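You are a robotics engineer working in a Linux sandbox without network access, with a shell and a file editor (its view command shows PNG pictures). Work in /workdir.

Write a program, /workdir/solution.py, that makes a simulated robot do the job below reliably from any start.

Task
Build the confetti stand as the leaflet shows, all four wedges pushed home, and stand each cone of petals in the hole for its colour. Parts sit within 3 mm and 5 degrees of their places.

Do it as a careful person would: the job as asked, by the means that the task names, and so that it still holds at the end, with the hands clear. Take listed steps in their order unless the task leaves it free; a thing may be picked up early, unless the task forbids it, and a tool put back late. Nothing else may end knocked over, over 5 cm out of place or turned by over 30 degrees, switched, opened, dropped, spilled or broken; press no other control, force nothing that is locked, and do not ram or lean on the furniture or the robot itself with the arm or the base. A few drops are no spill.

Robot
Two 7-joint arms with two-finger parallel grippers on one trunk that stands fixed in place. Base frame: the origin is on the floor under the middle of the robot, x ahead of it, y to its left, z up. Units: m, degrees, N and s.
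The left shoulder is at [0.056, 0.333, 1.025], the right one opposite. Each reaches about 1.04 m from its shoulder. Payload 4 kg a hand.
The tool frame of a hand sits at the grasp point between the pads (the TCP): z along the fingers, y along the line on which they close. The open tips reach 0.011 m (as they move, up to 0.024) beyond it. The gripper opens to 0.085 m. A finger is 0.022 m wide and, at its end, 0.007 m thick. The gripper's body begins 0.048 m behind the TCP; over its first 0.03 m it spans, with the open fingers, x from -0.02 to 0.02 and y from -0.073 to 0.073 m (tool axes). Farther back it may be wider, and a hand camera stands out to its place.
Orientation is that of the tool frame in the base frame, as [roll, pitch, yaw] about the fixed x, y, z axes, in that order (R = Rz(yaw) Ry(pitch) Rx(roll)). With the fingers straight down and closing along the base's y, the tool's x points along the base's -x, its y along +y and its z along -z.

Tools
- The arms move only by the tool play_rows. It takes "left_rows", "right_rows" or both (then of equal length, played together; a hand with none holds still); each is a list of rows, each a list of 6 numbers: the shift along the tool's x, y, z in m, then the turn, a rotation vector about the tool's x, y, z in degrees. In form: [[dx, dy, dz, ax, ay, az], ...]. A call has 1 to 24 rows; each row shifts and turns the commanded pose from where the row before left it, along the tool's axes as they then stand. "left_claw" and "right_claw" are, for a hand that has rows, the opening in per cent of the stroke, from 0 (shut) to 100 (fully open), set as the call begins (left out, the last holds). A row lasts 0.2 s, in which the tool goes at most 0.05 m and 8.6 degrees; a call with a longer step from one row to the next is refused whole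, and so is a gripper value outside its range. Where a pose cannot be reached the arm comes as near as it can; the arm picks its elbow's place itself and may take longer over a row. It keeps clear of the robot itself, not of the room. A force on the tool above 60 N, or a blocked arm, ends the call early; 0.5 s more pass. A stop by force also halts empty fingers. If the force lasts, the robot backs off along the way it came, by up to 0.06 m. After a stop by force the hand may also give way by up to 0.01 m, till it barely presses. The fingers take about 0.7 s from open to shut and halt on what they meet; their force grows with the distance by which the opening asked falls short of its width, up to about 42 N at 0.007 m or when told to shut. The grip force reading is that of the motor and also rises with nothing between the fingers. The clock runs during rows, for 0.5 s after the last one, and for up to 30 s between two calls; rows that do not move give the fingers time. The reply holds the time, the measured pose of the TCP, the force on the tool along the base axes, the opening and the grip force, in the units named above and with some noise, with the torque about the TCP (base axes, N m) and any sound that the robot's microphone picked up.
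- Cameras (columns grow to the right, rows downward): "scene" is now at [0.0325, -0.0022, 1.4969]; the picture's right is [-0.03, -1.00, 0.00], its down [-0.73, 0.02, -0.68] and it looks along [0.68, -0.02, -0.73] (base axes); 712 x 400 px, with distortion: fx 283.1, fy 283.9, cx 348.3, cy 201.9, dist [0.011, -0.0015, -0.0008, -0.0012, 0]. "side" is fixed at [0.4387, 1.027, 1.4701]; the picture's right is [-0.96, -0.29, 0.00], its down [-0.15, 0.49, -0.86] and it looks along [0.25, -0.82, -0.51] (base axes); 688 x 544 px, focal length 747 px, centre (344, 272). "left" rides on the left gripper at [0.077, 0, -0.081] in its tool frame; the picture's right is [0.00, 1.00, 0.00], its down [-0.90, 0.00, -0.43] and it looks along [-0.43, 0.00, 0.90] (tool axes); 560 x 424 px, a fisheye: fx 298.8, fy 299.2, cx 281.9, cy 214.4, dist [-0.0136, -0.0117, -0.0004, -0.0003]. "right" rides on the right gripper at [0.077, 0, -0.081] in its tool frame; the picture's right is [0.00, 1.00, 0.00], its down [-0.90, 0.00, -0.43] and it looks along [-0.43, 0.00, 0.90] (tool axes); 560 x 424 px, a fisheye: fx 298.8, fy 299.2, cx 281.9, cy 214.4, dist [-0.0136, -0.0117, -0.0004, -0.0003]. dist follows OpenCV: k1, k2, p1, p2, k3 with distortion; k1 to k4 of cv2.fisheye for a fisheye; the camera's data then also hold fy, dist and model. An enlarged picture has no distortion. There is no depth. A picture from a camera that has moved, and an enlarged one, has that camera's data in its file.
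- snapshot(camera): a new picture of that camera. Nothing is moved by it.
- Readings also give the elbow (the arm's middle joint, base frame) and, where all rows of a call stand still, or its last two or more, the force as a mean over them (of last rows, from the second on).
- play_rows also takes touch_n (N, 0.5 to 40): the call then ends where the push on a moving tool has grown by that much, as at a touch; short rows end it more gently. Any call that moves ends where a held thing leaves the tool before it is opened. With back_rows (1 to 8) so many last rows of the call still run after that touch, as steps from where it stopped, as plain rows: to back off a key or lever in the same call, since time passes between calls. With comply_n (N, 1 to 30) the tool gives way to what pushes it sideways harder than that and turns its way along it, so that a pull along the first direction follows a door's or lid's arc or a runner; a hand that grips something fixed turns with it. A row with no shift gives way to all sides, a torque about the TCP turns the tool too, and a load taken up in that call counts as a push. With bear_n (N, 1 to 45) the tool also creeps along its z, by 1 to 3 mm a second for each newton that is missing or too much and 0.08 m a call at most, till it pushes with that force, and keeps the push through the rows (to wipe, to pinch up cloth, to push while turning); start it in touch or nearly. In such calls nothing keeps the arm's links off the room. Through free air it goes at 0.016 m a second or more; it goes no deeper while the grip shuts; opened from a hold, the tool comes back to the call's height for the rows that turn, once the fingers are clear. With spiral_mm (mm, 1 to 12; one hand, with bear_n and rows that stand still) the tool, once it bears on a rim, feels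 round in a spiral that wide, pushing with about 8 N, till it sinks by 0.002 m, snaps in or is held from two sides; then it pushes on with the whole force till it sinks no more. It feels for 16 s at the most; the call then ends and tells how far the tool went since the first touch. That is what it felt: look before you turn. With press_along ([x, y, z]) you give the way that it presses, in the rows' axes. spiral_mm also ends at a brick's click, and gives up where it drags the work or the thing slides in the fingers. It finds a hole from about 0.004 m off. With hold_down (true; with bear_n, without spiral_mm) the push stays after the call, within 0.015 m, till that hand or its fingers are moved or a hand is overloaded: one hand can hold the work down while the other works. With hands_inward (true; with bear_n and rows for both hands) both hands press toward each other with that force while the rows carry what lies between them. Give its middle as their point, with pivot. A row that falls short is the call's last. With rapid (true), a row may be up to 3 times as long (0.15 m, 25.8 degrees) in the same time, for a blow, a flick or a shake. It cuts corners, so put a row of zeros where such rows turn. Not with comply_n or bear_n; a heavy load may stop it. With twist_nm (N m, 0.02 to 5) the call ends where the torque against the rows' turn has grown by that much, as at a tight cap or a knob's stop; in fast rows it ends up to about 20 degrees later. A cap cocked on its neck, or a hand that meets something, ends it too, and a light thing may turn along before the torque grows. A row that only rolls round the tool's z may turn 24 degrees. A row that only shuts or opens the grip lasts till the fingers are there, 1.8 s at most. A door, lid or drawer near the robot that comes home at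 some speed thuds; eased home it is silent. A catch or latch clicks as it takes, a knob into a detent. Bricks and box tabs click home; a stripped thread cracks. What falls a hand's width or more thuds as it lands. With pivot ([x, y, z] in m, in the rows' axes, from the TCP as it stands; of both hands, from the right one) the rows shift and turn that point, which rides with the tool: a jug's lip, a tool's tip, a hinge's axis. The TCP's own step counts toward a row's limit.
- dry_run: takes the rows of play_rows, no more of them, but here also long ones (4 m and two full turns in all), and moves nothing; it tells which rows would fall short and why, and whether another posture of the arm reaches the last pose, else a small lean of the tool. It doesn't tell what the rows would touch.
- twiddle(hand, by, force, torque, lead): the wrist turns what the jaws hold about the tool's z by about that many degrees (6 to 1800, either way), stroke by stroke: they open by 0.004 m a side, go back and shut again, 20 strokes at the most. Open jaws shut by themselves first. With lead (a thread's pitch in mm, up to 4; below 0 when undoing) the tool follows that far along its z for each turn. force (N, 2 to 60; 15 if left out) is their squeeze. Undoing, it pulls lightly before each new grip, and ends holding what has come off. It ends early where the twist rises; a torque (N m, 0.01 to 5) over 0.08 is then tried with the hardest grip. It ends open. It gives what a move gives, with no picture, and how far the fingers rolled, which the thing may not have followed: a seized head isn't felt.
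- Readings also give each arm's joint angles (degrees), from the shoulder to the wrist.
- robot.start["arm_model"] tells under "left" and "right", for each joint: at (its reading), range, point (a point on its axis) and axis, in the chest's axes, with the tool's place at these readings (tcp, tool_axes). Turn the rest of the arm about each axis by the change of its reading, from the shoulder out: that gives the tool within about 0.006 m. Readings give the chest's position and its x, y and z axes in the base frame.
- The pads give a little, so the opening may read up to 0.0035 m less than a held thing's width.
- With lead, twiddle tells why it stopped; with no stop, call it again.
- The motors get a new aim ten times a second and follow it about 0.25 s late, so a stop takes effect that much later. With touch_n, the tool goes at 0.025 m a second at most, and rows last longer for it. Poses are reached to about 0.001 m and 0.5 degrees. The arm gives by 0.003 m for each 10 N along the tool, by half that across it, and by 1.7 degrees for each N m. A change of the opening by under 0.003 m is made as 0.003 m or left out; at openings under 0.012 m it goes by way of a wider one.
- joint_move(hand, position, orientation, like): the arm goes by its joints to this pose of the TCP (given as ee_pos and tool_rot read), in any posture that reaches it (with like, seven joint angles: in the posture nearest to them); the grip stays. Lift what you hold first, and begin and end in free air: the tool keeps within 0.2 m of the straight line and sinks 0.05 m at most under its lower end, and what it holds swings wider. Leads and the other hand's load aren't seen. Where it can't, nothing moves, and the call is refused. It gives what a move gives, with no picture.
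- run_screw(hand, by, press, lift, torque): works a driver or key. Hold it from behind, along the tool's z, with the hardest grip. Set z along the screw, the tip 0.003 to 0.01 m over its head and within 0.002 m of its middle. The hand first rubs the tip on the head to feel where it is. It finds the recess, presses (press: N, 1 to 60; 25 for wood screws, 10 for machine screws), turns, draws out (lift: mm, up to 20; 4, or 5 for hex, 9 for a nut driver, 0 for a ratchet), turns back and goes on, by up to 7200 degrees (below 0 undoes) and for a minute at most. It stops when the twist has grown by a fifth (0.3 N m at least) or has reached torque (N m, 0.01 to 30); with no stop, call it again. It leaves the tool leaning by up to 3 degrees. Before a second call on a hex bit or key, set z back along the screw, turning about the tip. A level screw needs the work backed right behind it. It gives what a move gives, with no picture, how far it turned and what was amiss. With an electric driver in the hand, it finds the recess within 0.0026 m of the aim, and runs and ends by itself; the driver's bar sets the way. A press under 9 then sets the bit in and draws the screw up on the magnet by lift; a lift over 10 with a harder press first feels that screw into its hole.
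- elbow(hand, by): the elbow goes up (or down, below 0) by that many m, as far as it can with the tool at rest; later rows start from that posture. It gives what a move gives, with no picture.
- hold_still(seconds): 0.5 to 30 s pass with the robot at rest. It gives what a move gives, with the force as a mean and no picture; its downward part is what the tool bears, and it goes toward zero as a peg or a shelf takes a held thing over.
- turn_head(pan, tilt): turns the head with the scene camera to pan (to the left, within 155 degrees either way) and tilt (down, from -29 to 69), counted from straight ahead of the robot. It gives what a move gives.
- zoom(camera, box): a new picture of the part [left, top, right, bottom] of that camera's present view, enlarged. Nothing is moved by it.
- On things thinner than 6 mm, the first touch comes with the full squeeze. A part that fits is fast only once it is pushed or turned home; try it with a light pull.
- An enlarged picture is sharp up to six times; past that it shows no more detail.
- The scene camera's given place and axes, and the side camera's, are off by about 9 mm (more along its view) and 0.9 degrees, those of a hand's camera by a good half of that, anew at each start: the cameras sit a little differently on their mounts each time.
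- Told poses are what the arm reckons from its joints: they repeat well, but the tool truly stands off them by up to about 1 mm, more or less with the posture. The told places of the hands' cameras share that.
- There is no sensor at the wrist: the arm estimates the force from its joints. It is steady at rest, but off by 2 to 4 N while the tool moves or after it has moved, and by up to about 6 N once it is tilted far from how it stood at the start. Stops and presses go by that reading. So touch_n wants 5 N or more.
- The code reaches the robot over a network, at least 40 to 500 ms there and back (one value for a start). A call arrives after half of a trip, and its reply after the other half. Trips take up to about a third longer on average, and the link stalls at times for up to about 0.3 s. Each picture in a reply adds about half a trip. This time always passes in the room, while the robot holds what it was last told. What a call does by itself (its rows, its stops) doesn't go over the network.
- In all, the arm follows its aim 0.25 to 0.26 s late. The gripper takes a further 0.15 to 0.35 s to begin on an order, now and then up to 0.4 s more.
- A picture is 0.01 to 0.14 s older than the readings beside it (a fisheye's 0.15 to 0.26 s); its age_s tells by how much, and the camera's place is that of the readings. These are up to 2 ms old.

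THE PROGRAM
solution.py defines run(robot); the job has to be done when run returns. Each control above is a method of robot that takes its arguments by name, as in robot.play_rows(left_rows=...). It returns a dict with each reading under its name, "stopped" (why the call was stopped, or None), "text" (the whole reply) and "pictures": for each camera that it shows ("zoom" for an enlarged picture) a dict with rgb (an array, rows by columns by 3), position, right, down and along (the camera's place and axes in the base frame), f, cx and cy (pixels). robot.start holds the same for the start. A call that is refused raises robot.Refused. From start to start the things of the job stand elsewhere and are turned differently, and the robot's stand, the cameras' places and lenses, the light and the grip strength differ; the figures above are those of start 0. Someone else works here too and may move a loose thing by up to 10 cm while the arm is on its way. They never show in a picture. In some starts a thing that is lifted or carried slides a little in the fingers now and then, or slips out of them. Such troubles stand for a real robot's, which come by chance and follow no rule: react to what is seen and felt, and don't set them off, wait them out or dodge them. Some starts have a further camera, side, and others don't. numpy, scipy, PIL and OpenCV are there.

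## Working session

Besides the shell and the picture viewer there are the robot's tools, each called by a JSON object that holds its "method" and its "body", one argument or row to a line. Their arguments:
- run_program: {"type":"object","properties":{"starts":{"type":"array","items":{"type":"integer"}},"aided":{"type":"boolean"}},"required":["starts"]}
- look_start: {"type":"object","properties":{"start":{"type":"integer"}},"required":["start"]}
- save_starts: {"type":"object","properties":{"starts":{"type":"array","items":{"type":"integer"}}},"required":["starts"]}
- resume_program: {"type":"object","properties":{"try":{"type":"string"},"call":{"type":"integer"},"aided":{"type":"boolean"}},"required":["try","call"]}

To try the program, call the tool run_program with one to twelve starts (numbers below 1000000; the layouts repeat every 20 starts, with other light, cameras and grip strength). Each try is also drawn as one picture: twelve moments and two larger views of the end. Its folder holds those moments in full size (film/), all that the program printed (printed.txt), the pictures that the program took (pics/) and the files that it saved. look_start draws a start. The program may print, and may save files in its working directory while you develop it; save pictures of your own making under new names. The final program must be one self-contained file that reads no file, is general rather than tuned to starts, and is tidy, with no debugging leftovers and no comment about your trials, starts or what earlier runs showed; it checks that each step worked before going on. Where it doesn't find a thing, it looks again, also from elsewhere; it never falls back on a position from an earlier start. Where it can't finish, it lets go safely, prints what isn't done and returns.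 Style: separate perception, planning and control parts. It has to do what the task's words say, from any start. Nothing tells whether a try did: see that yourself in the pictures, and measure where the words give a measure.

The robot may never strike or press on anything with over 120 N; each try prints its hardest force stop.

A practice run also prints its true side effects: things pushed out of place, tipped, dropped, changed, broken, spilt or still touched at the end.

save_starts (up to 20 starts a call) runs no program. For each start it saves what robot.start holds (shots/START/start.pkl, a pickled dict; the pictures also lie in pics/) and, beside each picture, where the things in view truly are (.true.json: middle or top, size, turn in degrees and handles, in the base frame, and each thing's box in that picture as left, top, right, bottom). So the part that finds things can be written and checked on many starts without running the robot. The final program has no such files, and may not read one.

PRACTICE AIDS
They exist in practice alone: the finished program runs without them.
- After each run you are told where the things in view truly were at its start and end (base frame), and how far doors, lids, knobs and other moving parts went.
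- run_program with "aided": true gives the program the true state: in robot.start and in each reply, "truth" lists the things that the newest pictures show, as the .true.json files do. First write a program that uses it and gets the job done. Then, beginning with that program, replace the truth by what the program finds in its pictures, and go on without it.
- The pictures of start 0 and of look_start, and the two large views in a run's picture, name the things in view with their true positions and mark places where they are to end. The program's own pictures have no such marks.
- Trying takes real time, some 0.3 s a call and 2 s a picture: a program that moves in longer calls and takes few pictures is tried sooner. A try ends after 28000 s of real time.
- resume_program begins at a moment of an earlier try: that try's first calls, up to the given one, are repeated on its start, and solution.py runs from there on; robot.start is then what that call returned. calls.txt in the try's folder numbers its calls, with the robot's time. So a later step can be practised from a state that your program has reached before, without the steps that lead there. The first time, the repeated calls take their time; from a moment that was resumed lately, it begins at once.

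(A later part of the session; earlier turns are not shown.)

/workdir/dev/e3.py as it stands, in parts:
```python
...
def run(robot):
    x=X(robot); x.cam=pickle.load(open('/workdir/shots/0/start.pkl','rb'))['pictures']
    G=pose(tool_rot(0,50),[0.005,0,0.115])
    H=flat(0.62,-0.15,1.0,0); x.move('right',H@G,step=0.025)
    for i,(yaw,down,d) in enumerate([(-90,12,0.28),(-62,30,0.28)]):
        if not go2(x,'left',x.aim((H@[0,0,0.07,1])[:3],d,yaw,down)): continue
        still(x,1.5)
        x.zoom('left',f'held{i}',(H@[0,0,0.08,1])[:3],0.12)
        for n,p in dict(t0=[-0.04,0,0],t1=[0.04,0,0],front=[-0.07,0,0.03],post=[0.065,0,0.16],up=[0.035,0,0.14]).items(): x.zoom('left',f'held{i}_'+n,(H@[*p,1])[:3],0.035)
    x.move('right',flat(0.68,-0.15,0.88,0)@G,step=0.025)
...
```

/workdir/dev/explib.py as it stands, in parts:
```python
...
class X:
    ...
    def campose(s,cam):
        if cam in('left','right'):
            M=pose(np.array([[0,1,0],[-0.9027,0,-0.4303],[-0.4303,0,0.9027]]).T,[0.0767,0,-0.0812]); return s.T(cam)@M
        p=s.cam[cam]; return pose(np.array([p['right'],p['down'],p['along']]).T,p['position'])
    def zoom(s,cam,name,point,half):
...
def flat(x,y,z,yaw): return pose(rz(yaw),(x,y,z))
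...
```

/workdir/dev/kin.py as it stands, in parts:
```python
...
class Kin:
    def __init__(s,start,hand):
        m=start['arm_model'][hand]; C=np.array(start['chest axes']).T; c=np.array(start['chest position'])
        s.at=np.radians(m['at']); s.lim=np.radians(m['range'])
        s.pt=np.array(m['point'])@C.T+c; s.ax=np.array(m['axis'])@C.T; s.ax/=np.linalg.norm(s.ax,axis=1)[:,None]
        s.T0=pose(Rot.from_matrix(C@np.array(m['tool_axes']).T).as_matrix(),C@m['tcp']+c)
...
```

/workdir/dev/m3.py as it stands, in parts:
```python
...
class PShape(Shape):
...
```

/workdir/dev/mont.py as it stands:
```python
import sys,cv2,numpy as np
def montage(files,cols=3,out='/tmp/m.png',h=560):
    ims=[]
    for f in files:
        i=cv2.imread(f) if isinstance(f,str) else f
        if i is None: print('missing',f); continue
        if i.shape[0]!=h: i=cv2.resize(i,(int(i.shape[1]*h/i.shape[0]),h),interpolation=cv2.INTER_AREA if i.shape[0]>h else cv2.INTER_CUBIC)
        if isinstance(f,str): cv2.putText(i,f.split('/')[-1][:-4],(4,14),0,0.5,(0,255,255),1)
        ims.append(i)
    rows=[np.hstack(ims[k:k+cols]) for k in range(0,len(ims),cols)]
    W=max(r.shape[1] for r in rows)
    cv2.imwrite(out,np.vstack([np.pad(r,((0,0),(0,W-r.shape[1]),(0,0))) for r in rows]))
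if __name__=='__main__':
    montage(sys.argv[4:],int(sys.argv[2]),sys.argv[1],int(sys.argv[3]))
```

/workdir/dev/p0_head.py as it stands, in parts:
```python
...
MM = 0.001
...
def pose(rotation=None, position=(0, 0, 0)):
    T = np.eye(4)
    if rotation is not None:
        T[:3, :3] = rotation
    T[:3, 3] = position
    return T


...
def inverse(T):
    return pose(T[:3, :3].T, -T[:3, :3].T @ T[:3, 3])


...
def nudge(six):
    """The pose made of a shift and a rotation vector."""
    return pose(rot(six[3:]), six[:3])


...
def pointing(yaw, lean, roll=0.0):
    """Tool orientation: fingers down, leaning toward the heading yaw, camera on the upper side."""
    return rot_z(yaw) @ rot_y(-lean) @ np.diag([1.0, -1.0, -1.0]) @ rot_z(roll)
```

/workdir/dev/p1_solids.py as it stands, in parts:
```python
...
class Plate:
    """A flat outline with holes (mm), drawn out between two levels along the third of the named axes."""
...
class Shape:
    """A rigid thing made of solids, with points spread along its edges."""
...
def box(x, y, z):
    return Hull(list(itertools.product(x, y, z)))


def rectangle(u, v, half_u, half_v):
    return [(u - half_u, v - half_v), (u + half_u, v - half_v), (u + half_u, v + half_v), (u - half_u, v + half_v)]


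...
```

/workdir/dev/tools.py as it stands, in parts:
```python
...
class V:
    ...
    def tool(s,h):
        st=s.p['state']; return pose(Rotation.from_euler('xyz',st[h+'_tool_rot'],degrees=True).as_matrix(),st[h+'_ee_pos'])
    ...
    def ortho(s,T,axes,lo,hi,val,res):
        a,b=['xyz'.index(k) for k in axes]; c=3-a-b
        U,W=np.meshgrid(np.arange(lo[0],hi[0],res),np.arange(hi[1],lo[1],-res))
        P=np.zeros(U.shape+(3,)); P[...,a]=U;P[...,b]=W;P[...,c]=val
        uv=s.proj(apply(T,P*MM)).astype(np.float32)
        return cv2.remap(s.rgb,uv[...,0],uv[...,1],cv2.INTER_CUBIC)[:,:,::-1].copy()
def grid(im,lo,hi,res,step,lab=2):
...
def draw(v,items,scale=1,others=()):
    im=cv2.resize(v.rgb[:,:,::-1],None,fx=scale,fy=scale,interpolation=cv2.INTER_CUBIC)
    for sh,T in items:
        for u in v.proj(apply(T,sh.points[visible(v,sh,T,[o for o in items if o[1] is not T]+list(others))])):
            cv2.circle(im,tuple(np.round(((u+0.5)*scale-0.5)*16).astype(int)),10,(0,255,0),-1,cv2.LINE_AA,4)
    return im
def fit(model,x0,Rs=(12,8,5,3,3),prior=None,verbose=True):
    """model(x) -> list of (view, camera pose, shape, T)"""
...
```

View /tmp/a.png

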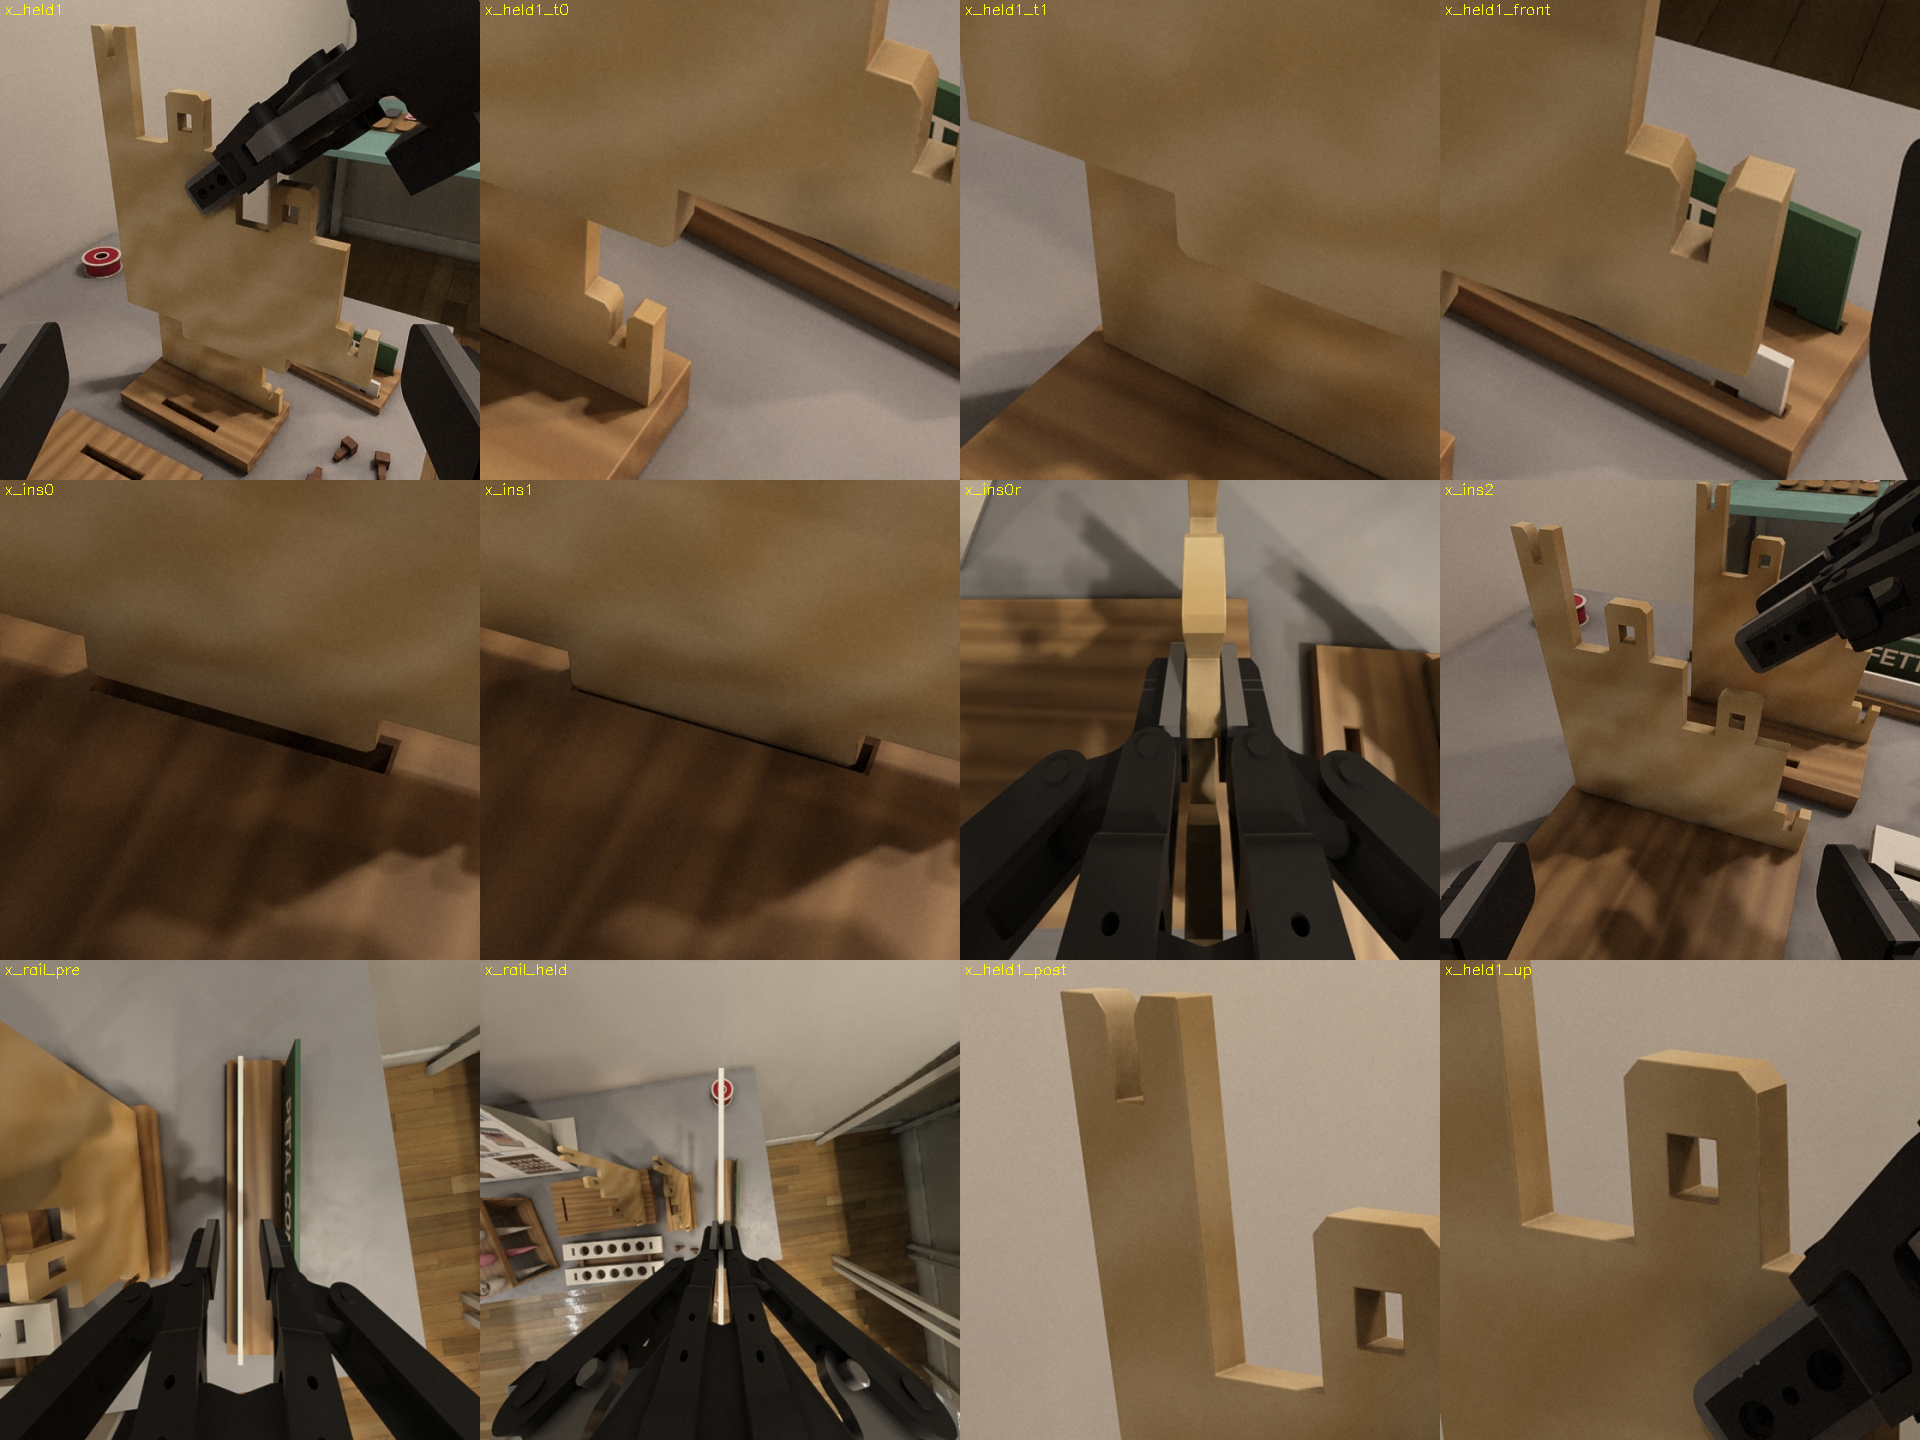

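```bash
cd /workdir/dev; python3 - <<'E'
import cv2,numpy as np,pickle
from mont import montage
ims=[]
for s in range(20):
    st=pickle.load(open(f'../shots/{s}/start.pkl','rb')); p=st['pictures']['scene']
    C=np.array([p['right'],p['down'],p['along']]); 
    P=np.array([[0.45,0.55,0.74],[0.45,-0.58,0.74],[1.1,0.5,1.0]]); c=(P-p['position'])@C.T; uv=c[:,:2]/c[:,2:]*p['f']+[p['cx'],p['cy']]
    x0,x1=int(uv[0,0]),int(uv[1,0]); y0=int(uv[2,1]); y1=int(uv[:2,1].max())
    im=cv2.resize(p['rgb'][max(0,y0):y1,max(0,x0):x1,::-1],(500,300),interpolation=cv2.INTER_CUBIC); cv2.putText(im,str(s),(4,20),0,0.7,(0,255,255),2); ims.append(im)
    print(s,st['left_ee_pos'],st['left_tool_rot'],st['right_ee_pos'],st['right_tool_rot'],st['head pan, tilt'],p['position'],round(p['f']),p['rgb'].shape,st['chest position'],st['left_joint angles'],st['right_joint angles'])
montage(ims,4,'/tmp/a.png',300)
E
```

```text
0 [0.3662, 0.6898, 1.0078] [180.0, -0.1, -180.0] [0.4269, -0.1712, 1.0762] [180.0, 0.0, 179.9] [-1.5, 46.8] [ 0.0325 -0.0022  1.4969] 283 (400, 712, 3) [-0.0004, 0.0001, 1.0249] [-54.2, 24.4, -6.6, 82.6, 2.9, 73.2, -132.7] [-10.2, 17.4, -45.6, 85.8, 12.4, 82.0, 144.2]
1 [0.53, 0.3345, 1.015] [180.0, 0.0, 179.9] [0.5185, -0.1632, 1.0062] [-180.0, 0.0, 179.9] [3.0, 48.2] [0.0311 0.0046 1.4948] 303 (400, 712, 3) [-0.0, -0.0001, 1.0247] [-38.2, 40.8, -71.6, 80.9, 38.5, 85.2, 148.1] [-3.6, 31.6, -39.8, 78.8, 20.1, 76.7, 143.4]
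2 [0.4812, 0.2527, 1.0433] [-180.0, 0.0, 180.0] [0.4465, -0.1092, 1.0714] [-179.9, 0.0, 180.0] [-1.7, 46.3] [ 0.033  -0.0027  1.4977] 276 (400, 712, 3) [-0.0, -0.0, 1.0251] [-8.9, 19.1, -26.8, 86.1, 8.7, 76.8, 161.4] [12.6, 20.6, -25.3, 78.6, 8.8, 82.8, 142.4]
3 [0.4712, 0.2708, 1.0723] [180.0, 0.0, -180.0] [0.5256, -0.1361, 0.9957] [179.9, 0.0, -180.0] [2.7, 47.3] [0.032  0.0042 1.4962] 244 (400, 712, 3) [0.0001, 0.0001, 1.0249] [-28.2, 21.9, -53.2, 83.6, 17.5, 83.2, 155.0] [-0.2, 34.4, -40.0, 76.4, 21.8, 76.8, 140.3]
4 [0.4936, 0.2293, 1.0469] [180.0, 0.0, -179.9] [0.5161, -0.1704, 1.0269] [179.9, 0.0, 179.9] [-0.6, 45.2] [ 3.4100e-02 -9.0000e-04  1.4994e+00] 286 (400, 712, 3) [-0.0001, -0.0001, 1.0248] [-17.9, 26.0, -48.3, 81.9, 19.4, 80.7, 149.3] [-7.4, 31.6, -45.8, 76.9, 22.4, 80.6, 142.3]
5 [0.4773, 0.2589, 1.0554] [179.9, -0.1, -180.0] [0.4463, -0.1098, 1.0509] [180.0, 0.1, -180.0] [-0.9, 46.9] [ 3.2500e-02 -1.4000e-03  1.4969e+00] 327 (400, 712, 3) [0.0, 0.0001, 1.0247] [-8.5, 17.9, -24.9, 85.2, 7.7, 78.7, 163.1] [7.8, 22.1, -32.3, 81.7, 11.8, 79.5, 139.7]
6 [0.4657, 0.2809, 1.0643] [179.9, 0.1, 179.9] [0.5165, -0.1656, 1.0363] [-180.0, 0.0, -180.0] [0.8, 47.1] [3.2200e-02 1.2000e-03 1.4964e+00] 240 (400, 712, 3) [0.0002, 0.0, 1.0249] [-37.0, 26.6, -67.8, 85.8, 24.7, 84.0, 149.0] [-6.7, 31.7, -46.2, 75.1, 22.5, 82.4, 142.0]
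7 [0.4755, 0.2632, 1.078] [179.9, 0.0, 180.0] [0.5127, -0.1816, 1.0201] [-180.0, 0.0, 179.9] [-3.5, 45.7] [ 0.0336 -0.0055  1.4988] 260 (400, 712, 3) [0.0002, -0.0001, 1.0249] [-28.6, 24.1, -57.7, 81.5, 20.3, 85.4, 151.7] [-9.5, 31.1, -46.5, 79.3, 22.5, 79.0, 142.9]
8 [0.4578, 0.2932, 1.0379] [-180.0, 0.1, -180.0] [0.5004, -0.2119, 1.0486] [180.0, 0.0, 180.0] [-6.6, 37.8] [ 0.0399 -0.0111  1.5116] 242 (400, 712, 3) [0.0001, 0.0001, 1.0247] [-42.5, 30.3, -74.9, 91.2, 29.5, 81.3, 145.0] [-18.1, 29.8, -55.1, 79.3, 24.3, 83.2, 143.8]
9 [0.4686, 0.2746, 1.0261] [179.9, 0.0, 179.9] [0.511, -0.1872, 1.0141] [180.0, 0.0, 179.8] [-4.6, 47.0] [ 0.0321 -0.0071  1.4967] 306 (400, 712, 3) [0.0002, -0.0001, 1.0246] [-32.5, 25.9, -59.7, 90.6, 22.9, 76.8, 150.0] [-11.5, 31.7, -48.8, 80.7, 23.8, 78.3, 142.0]
10 [0.451, 0.3034, 1.0821] [180.0, 0.1, 180.0] [0.4485, -0.1008, 1.0914] [-180.0, 0.1, 179.9] [-2.6, 47.0] [ 0.0322 -0.0041  1.4966] 249 (400, 712, 3) [0.0, -0.0001, 1.0248] [-46.1, 39.5, -94.7, 85.8, 39.6, 96.1, 135.1] [15.1, 20.8, -23.4, 74.2, 8.1, 86.5, 142.4]
11 [0.4674, 0.2763, 1.05] [-179.9, 0.0, 179.9] [0.5241, -0.1411, 1.0046] [179.8, 0.0, -179.9] [1.5, 45.7] [0.0337 0.0024 1.4987] 264 (400, 712, 3) [0.0002, -0.0002, 1.0247] [-35.3, 26.5, -65.1, 87.5, 24.2, 81.4, 149.0] [-0.9, 33.5, -40.3, 76.1, 21.3, 77.8, 141.1]
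12 [0.4488, 0.3061, 1.0771] [179.8, 0.0, -179.9] [0.5146, -0.1751, 1.0434] [-180.0, 0.0, -180.0] [5.0, 49.3] [0.0297 0.0075 1.4931] 273 (400, 712, 3) [-0.0, -0.0001, 1.0248] [-45.3, 25.7, -74.1, 87.1, 24.9, 85.9, 150.9] [-8.4, 30.9, -47.0, 75.2, 22.3, 83.1, 142.9]
13 [0.5138, 0.2997, 1.0249] [-180.0, 0.1, -180.0] [0.5217, -0.1514, 1.0041] [179.8, 0.0, 180.0] [0.0, 38.1] [ 0.0404 -0.      1.511 ] 285 (400, 712, 3) [0.0002, 0.0001, 1.0247] [-34.3, 35.6, -66.9, 82.9, 32.7, 82.7, 147.4] [-2.6, 32.9, -40.8, 77.5, 21.2, 77.2, 141.8]
14 [0.5211, 0.3183, 1.0362] [-179.9, 0.0, 179.9] [0.4498, -0.0995, 1.0579] [-180.0, 0.1, 179.9] [-1.6, 46.2] [ 0.0331 -0.0026  1.4979] 256 (400, 712, 3) [-0.0001, 0.0001, 1.0249] [-34.8, 34.6, -64.0, 79.9, 30.8, 84.1, 152.0] [12.9, 22.0, -26.4, 79.3, 9.8, 80.8, 140.7]
15 [0.4665, 0.2785, 1.0527] [180.0, 0.0, 179.9] [0.5064, -0.199, 1.0026] [-180.0, 0.2, 180.0] [-0.6, 46.1] [ 3.330e-02 -9.000e-04  1.498e+00] 337 (400, 712, 3) [0.0002, -0.0, 1.025] [-37.0, 27.8, -68.6, 87.3, 25.9, 82.5, 147.4] [-15.8, 32.7, -53.5, 83.9, 26.6, 76.6, 140.5]
16 [0.4776, 0.2588, 1.0086] [180.0, -0.1, 179.9] [0.5141, -0.1753, 1.042] [180.0, 0.0, 180.0] [-4.3, 45.9] [ 0.0332 -0.0067  1.4983] 276 (400, 712, 3) [-0.0001, -0.0, 1.0248] [-9.0, 19.9, -25.5, 91.5, 8.9, 70.7, 161.9] [-8.4, 30.9, -47.0, 75.4, 22.2, 82.9, 142.9]
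17 [0.5036, 0.3569, 0.9945] [-180.0, 0.0, 180.0] [0.5137, -0.1786, 0.9955] [-180.0, 0.0, 179.9] [-1.8, 46.5] [ 0.0328 -0.0028  1.4974] 334 (400, 712, 3) [-0.0, -0.0002, 1.0247] [40.3, 34.3, 72.3, 91.7, -33.2, 78.7, -144.1] [-10.2, 33.2, -48.2, 82.0, 24.9, 75.8, 140.5]
18 [0.452, 0.3017, 1.0827] [180.0, 0.1, -180.0] [0.5094, -0.1888, 1.0146] [-180.0, 0.0, 180.0] [-1.3, 45.8] [ 0.0335 -0.002   1.4985] 261 (400, 712, 3) [-0.0001, -0.0, 1.0248] [-43.5, 24.8, -71.7, 85.6, 23.5, 86.3, 152.0] [-12.7, 32.0, -50.6, 81.1, 24.7, 78.4, 141.5]
19 [0.4777, 0.2583, 1.0152] [180.0, 0.0, 179.9] [0.5202, -0.1557, 0.9901] [-179.9, 0.0, -179.9] [1.0, 47.7] [0.0316 0.0016 1.4956] 245 (400, 712, 3) [0.0001, 0.0, 1.0249] [-8.8, 19.5, -25.3, 90.7, 8.6, 71.7, 162.2] [-0.2, 31.7, -35.0, 80.0, 18.4, 74.0, 144.3]
```

View /tmp/a.png

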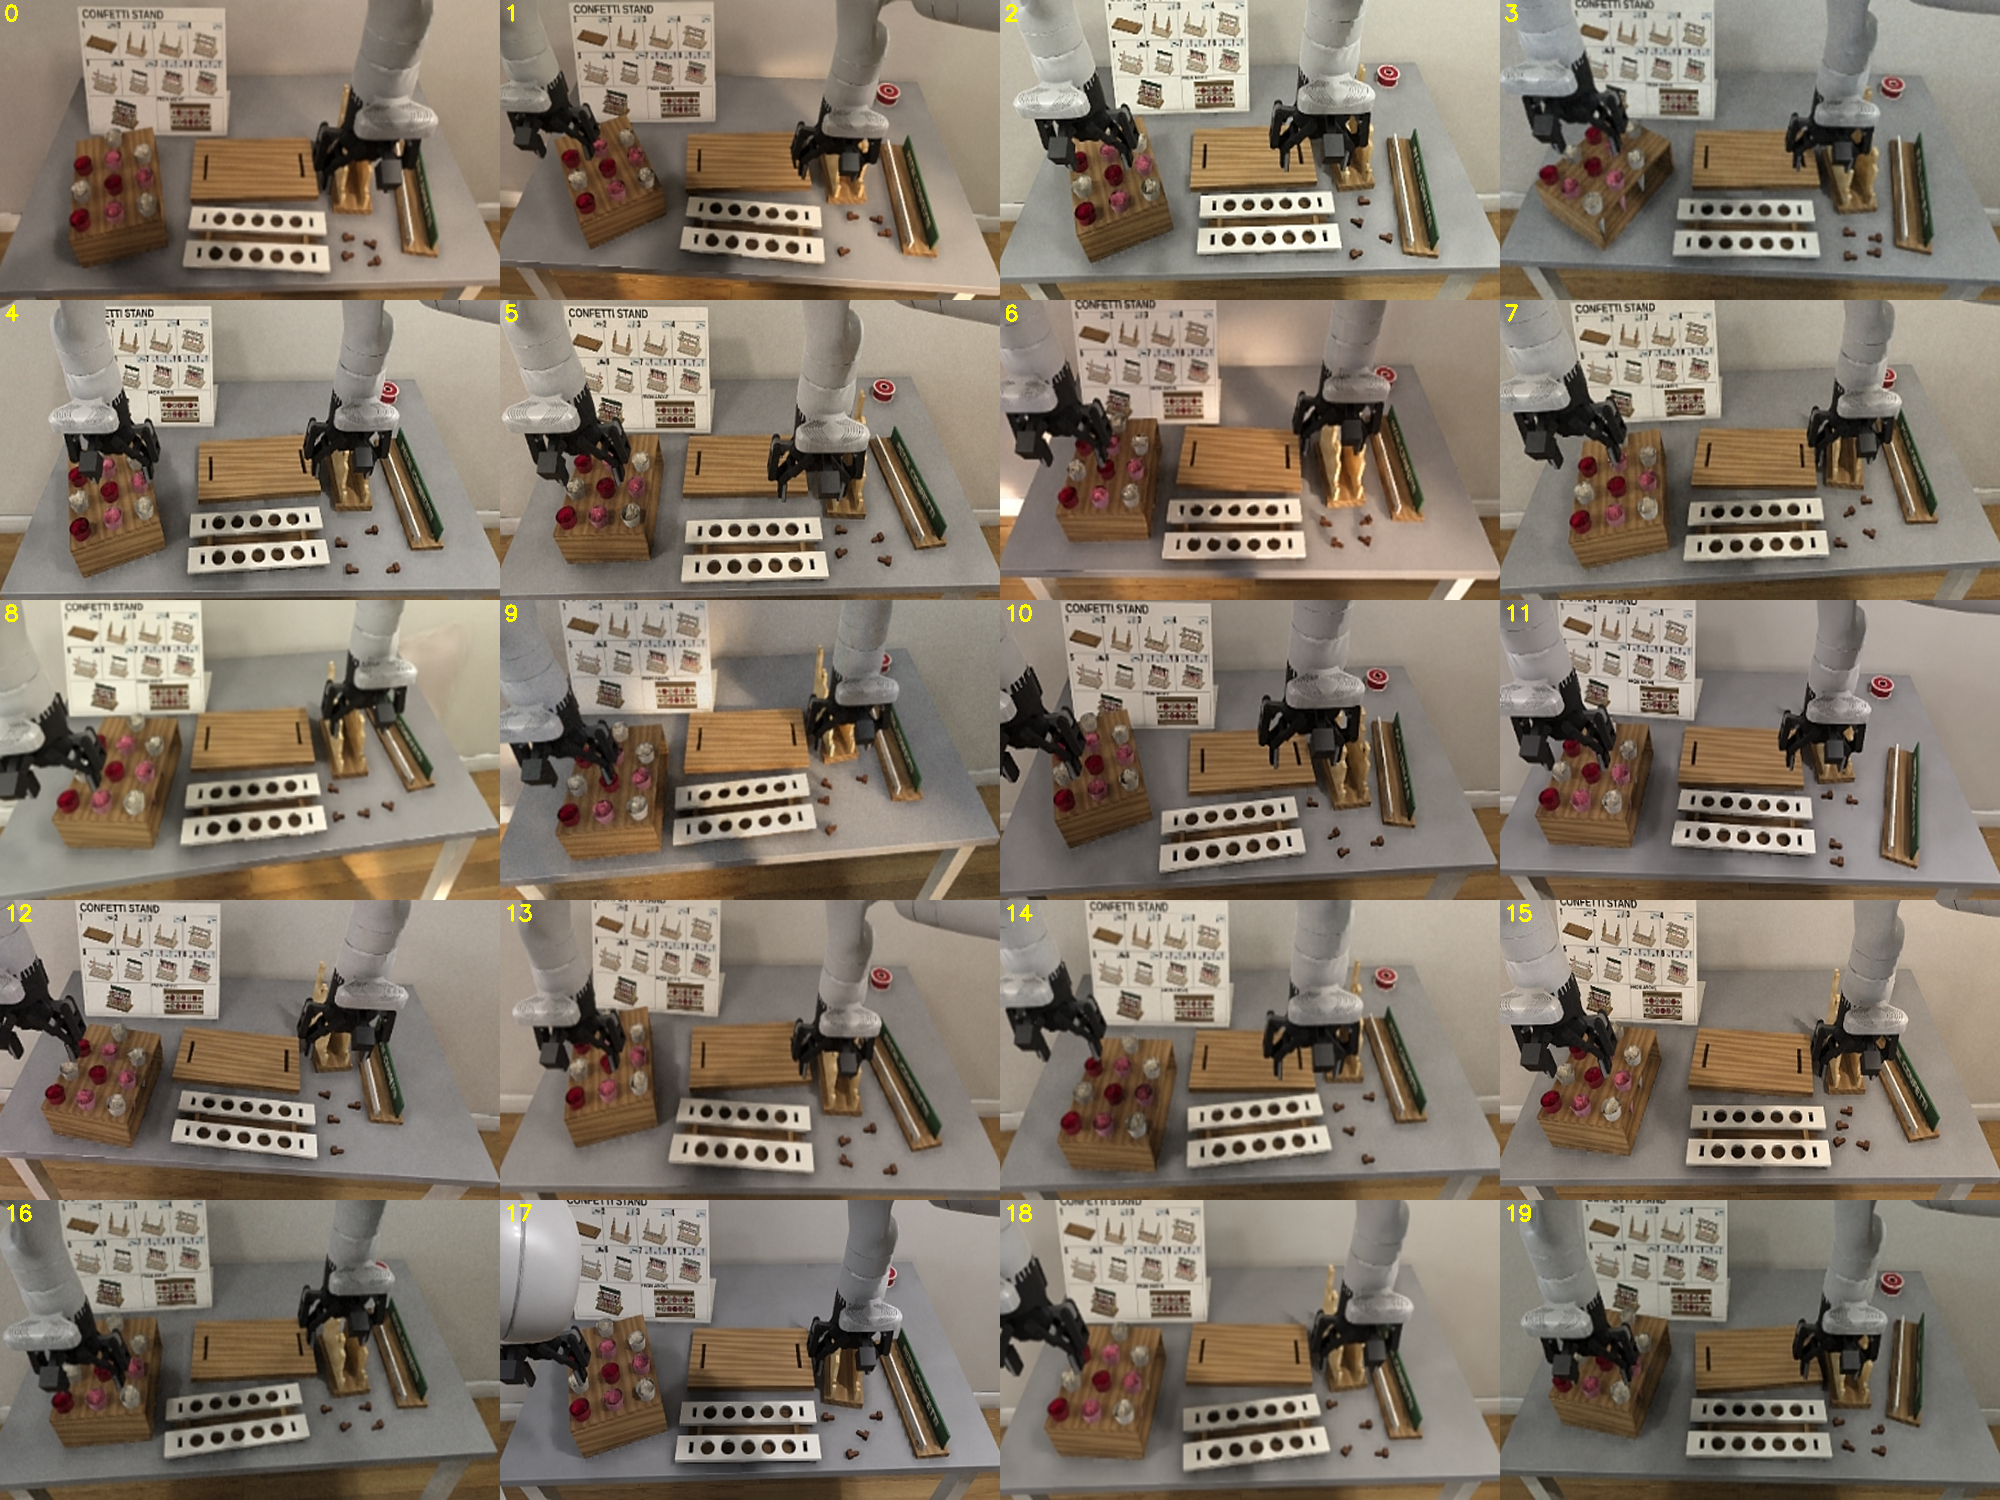

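```bash
cd /workdir/dev; cat > m5.py <<'E'
from tools import *
from m3 import PShape
D='/workdir/runs/004_start0/x_'; E='/workdir/runs/006_start0/x_'
cal=pickle.load(open('cal004.pkl','rb'))
A=[V(D+f'side{n}.pkl',cal['l']) for n in ['','_front','_low','_up','_post']]
B=[V(E+f'held1{n}.pkl',cal['l']) for n in ['','_front','_t0','_t1','_up','_post']]
Cc=[V(E+'ins2.pkl',cal['l'])]
P0=dict(fz=36,fnx=-78,fnw=3,fnb=20,ncx=2,ncz=3,s1=-66,z1=87,t1=-33.3,tw=12,th=29,tc=3,hw=4.5,h0=9,h1=19,s2=0,z2=127.5,t2=31.7,s3=66,pnx=78,pnb=171,ten=40,tch=2,tcz=2,top=187)
def side(p):
    g=type('G',(),p)
    def notch(x,top,bot): return [(x-g.fnw-g.ncx,top),(x-g.fnw,top-g.ncz),(x-g.fnw,bot),(x+g.fnw,bot),(x+g.fnw,top-g.ncz),(x+g.fnw+g.ncx,top)]
    def tab(x,z): return [(x-g.tw,z),(x-g.tw,z+g.th-g.tc),(x-g.tw+g.tc,z+g.th),(x+g.tw-g.tc,z+g.th),(x+g.tw,z+g.th-g.tc),(x+g.tw,z)]
    o=[(-90,0),(-90,g.fz),*notch(g.fnx,g.fz,g.fnb),(g.s1,g.fz),(g.s1,g.z1),*tab(g.t1,g.z1),(g.s2,g.z1),(g.s2,g.z2),*tab(g.t2,g.z2),(g.s3,g.z2),(g.s3,g.top),*notch(g.pnx,g.top,g.pnb),(90,g.top),(90,0),(g.ten,0),(g.ten,-12+g.tcz),(g.ten-g.tch,-12),(-g.ten+g.tch,-12),(-g.ten,-12+g.tcz),(-g.ten,0)]
    return Plate(o,(-4.5,4.5),'xzy',[rectangle(x,z+(g.h0+g.h1)/2,g.hw,(g.h1-g.h0)/2) for x,z in((g.t1,g.z1),(g.t2,g.z2))])
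G=pose(pointing(0,50),[0.005,0,0.115])
TB=B[0].tool('right')@inverse(G)
cnt=[]
rack=Shape([box((-100,100),(-100,30),(-18,0.1))])
def model(x):
    p={k:v+(x[18+i] if len(x)>18 else 0) for i,(k,v) in enumerate(P0.items())}
    sh=PShape([side(p)],cnt,0.8); T=flat(0.74,-0.25,0.758,-4)@nudge(x[:6]*MM); T2=TB@nudge(x[6:12]*MM); T3=flat(0.7775,-0.154,0.762,0)@nudge(x[12:18]*MM)
    for v in A: v.occ=[(rack,T)]
    for v in Cc: v.occ=[(rack,T3)]
    return [(v,v.told@cal['l'],sh,T) for v in A]+[(v,v.told@cal['l'],sh,T2) for v in B]+[(v,v.told@cal['l'],sh,T3) for v in Cc]
x=fit(model,np.zeros(18),Rs=(14,10,8,5))
print(x)
x=fit(model,np.r_[x,np.zeros(len(P0))],Rs=(8,6,5,4,3,3),prior=lambda x:x[18:]*0.3)
print(x[:18].reshape(3,6),{k:round(float(v+x[18+i]),2) for i,(k,v) in enumerate(P0.items())})
it=model(x); montage([draw(v,[(s,T)]) for v,_,s,T in it],4,'/tmp/a.png',500)
v=B[4]; cv2.imwrite('/tmp/b.png',np.hstack([grid(w.ortho(it[k][3],'xz',(10,120),(55,165),4.5,0.06),(10,120),(55,165),0.06,2.5) for w,k in((B[4],5),(A[3],0))]))
E
python3 m5.py
```

```text
R 14 n 9292 mad 1.226
R 10 n 9305 mad 0.707
R 8 n 9280 mad 0.688
R 5 n 9199 mad 0.578
[-0.581 -0.112 -0.208 -7.23  -3.375  1.593 -0.149 -0.526 -1.046  1.371 -0.039  9.475 -2.108 -0.903 -2.499 -5.581 -1.501 16.376]Traceback (most recent call last):
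  File "/workdir/dev/m5.py", line 27, in <module>
    x=fit(model,np.r_[x,np.zeros(len(P0))],Rs=(8,6,5,4,3,3),prior=lambda x:x[18:]*0.3)
  File "/workdir/dev/tools.py", line 78, in fit
    s=least_squares(res,x,loss='soft_l1' if R>5 else 'cauchy',f_scale=max(0.4,R/8),max_nfev=8,diff_step=None,x_scale='jac'); x=s.x
    return func(*args, **kwargs)
    result = trf(vector_fun.fun, vector_fun.jac, x0, f0, J0, lb, ub, ftol, xtol,
                 gtol, max_nfev, x_scale, loss_function, tr_solver,
                 tr_options.copy(), verbose, callback=callback_wrapped)
    return trf_no_bounds(
        fun, jac, x0, f0, J0, ftol, xtol, gtol, max_nfev, x_scale,
        loss_function, tr_solver, tr_options, verbose, callback=callback)
    f_new = fun(x_new)
    self._update_fun()
    ~~~~~~~~~~~~~~~~^^
    self.f = self.fun_wrapped(xp_copy(self.x))
             ~~~~~~~~~~~~~~~~^^^^^^^^^^^^^^^^^
    return np.atleast_1d(self.fun(x))
                         ~~~~~~~~^^^
    return self.f(x, *self.args, **self.kwargs)
           ~~~~~~^^^^^^^^^^^^^^^^^^^^^^^^^^^^^^
  File "/workdir/dev/tools.py", line 75, in res
    out=[np.sum((v.proj(apply(T,sh.points[i]),Tc)-m)*n,1) for (v,Tc,sh,T),(i,m,n,b) in zip(model(x),ms)]
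                                                                                           ~~~~~^^^
  File "/workdir/dev/m5.py", line 21, in model
    sh=PShape([side(p)],cnt,0.8); T=flat(0.74,-0.25,0.758,-4)@nudge(x[:6]*MM); T2=TB@nudge(x[6:12]*MM); T3=flat(0.7775,-0.154,0.762,0)@nudge(x[12:18]*MM)
  File "/workdir/dev/m3.py", line 17, in __init__
    c=counts[0]; i=np.repeat(np.arange(len(E)),c); t=np.concatenate([(np.arange(k)+.5)/k for k in c])[:,None]
                   ~~~~~~~~~^^^^^^^^^^^^^^^^^^^^^
    return _wrapfunc(a, 'repeat', repeats, axis=axis)
    return bound(*args, **kwds)
ValueError: operands could not be broadcast together with shape (142,) (144,)
```

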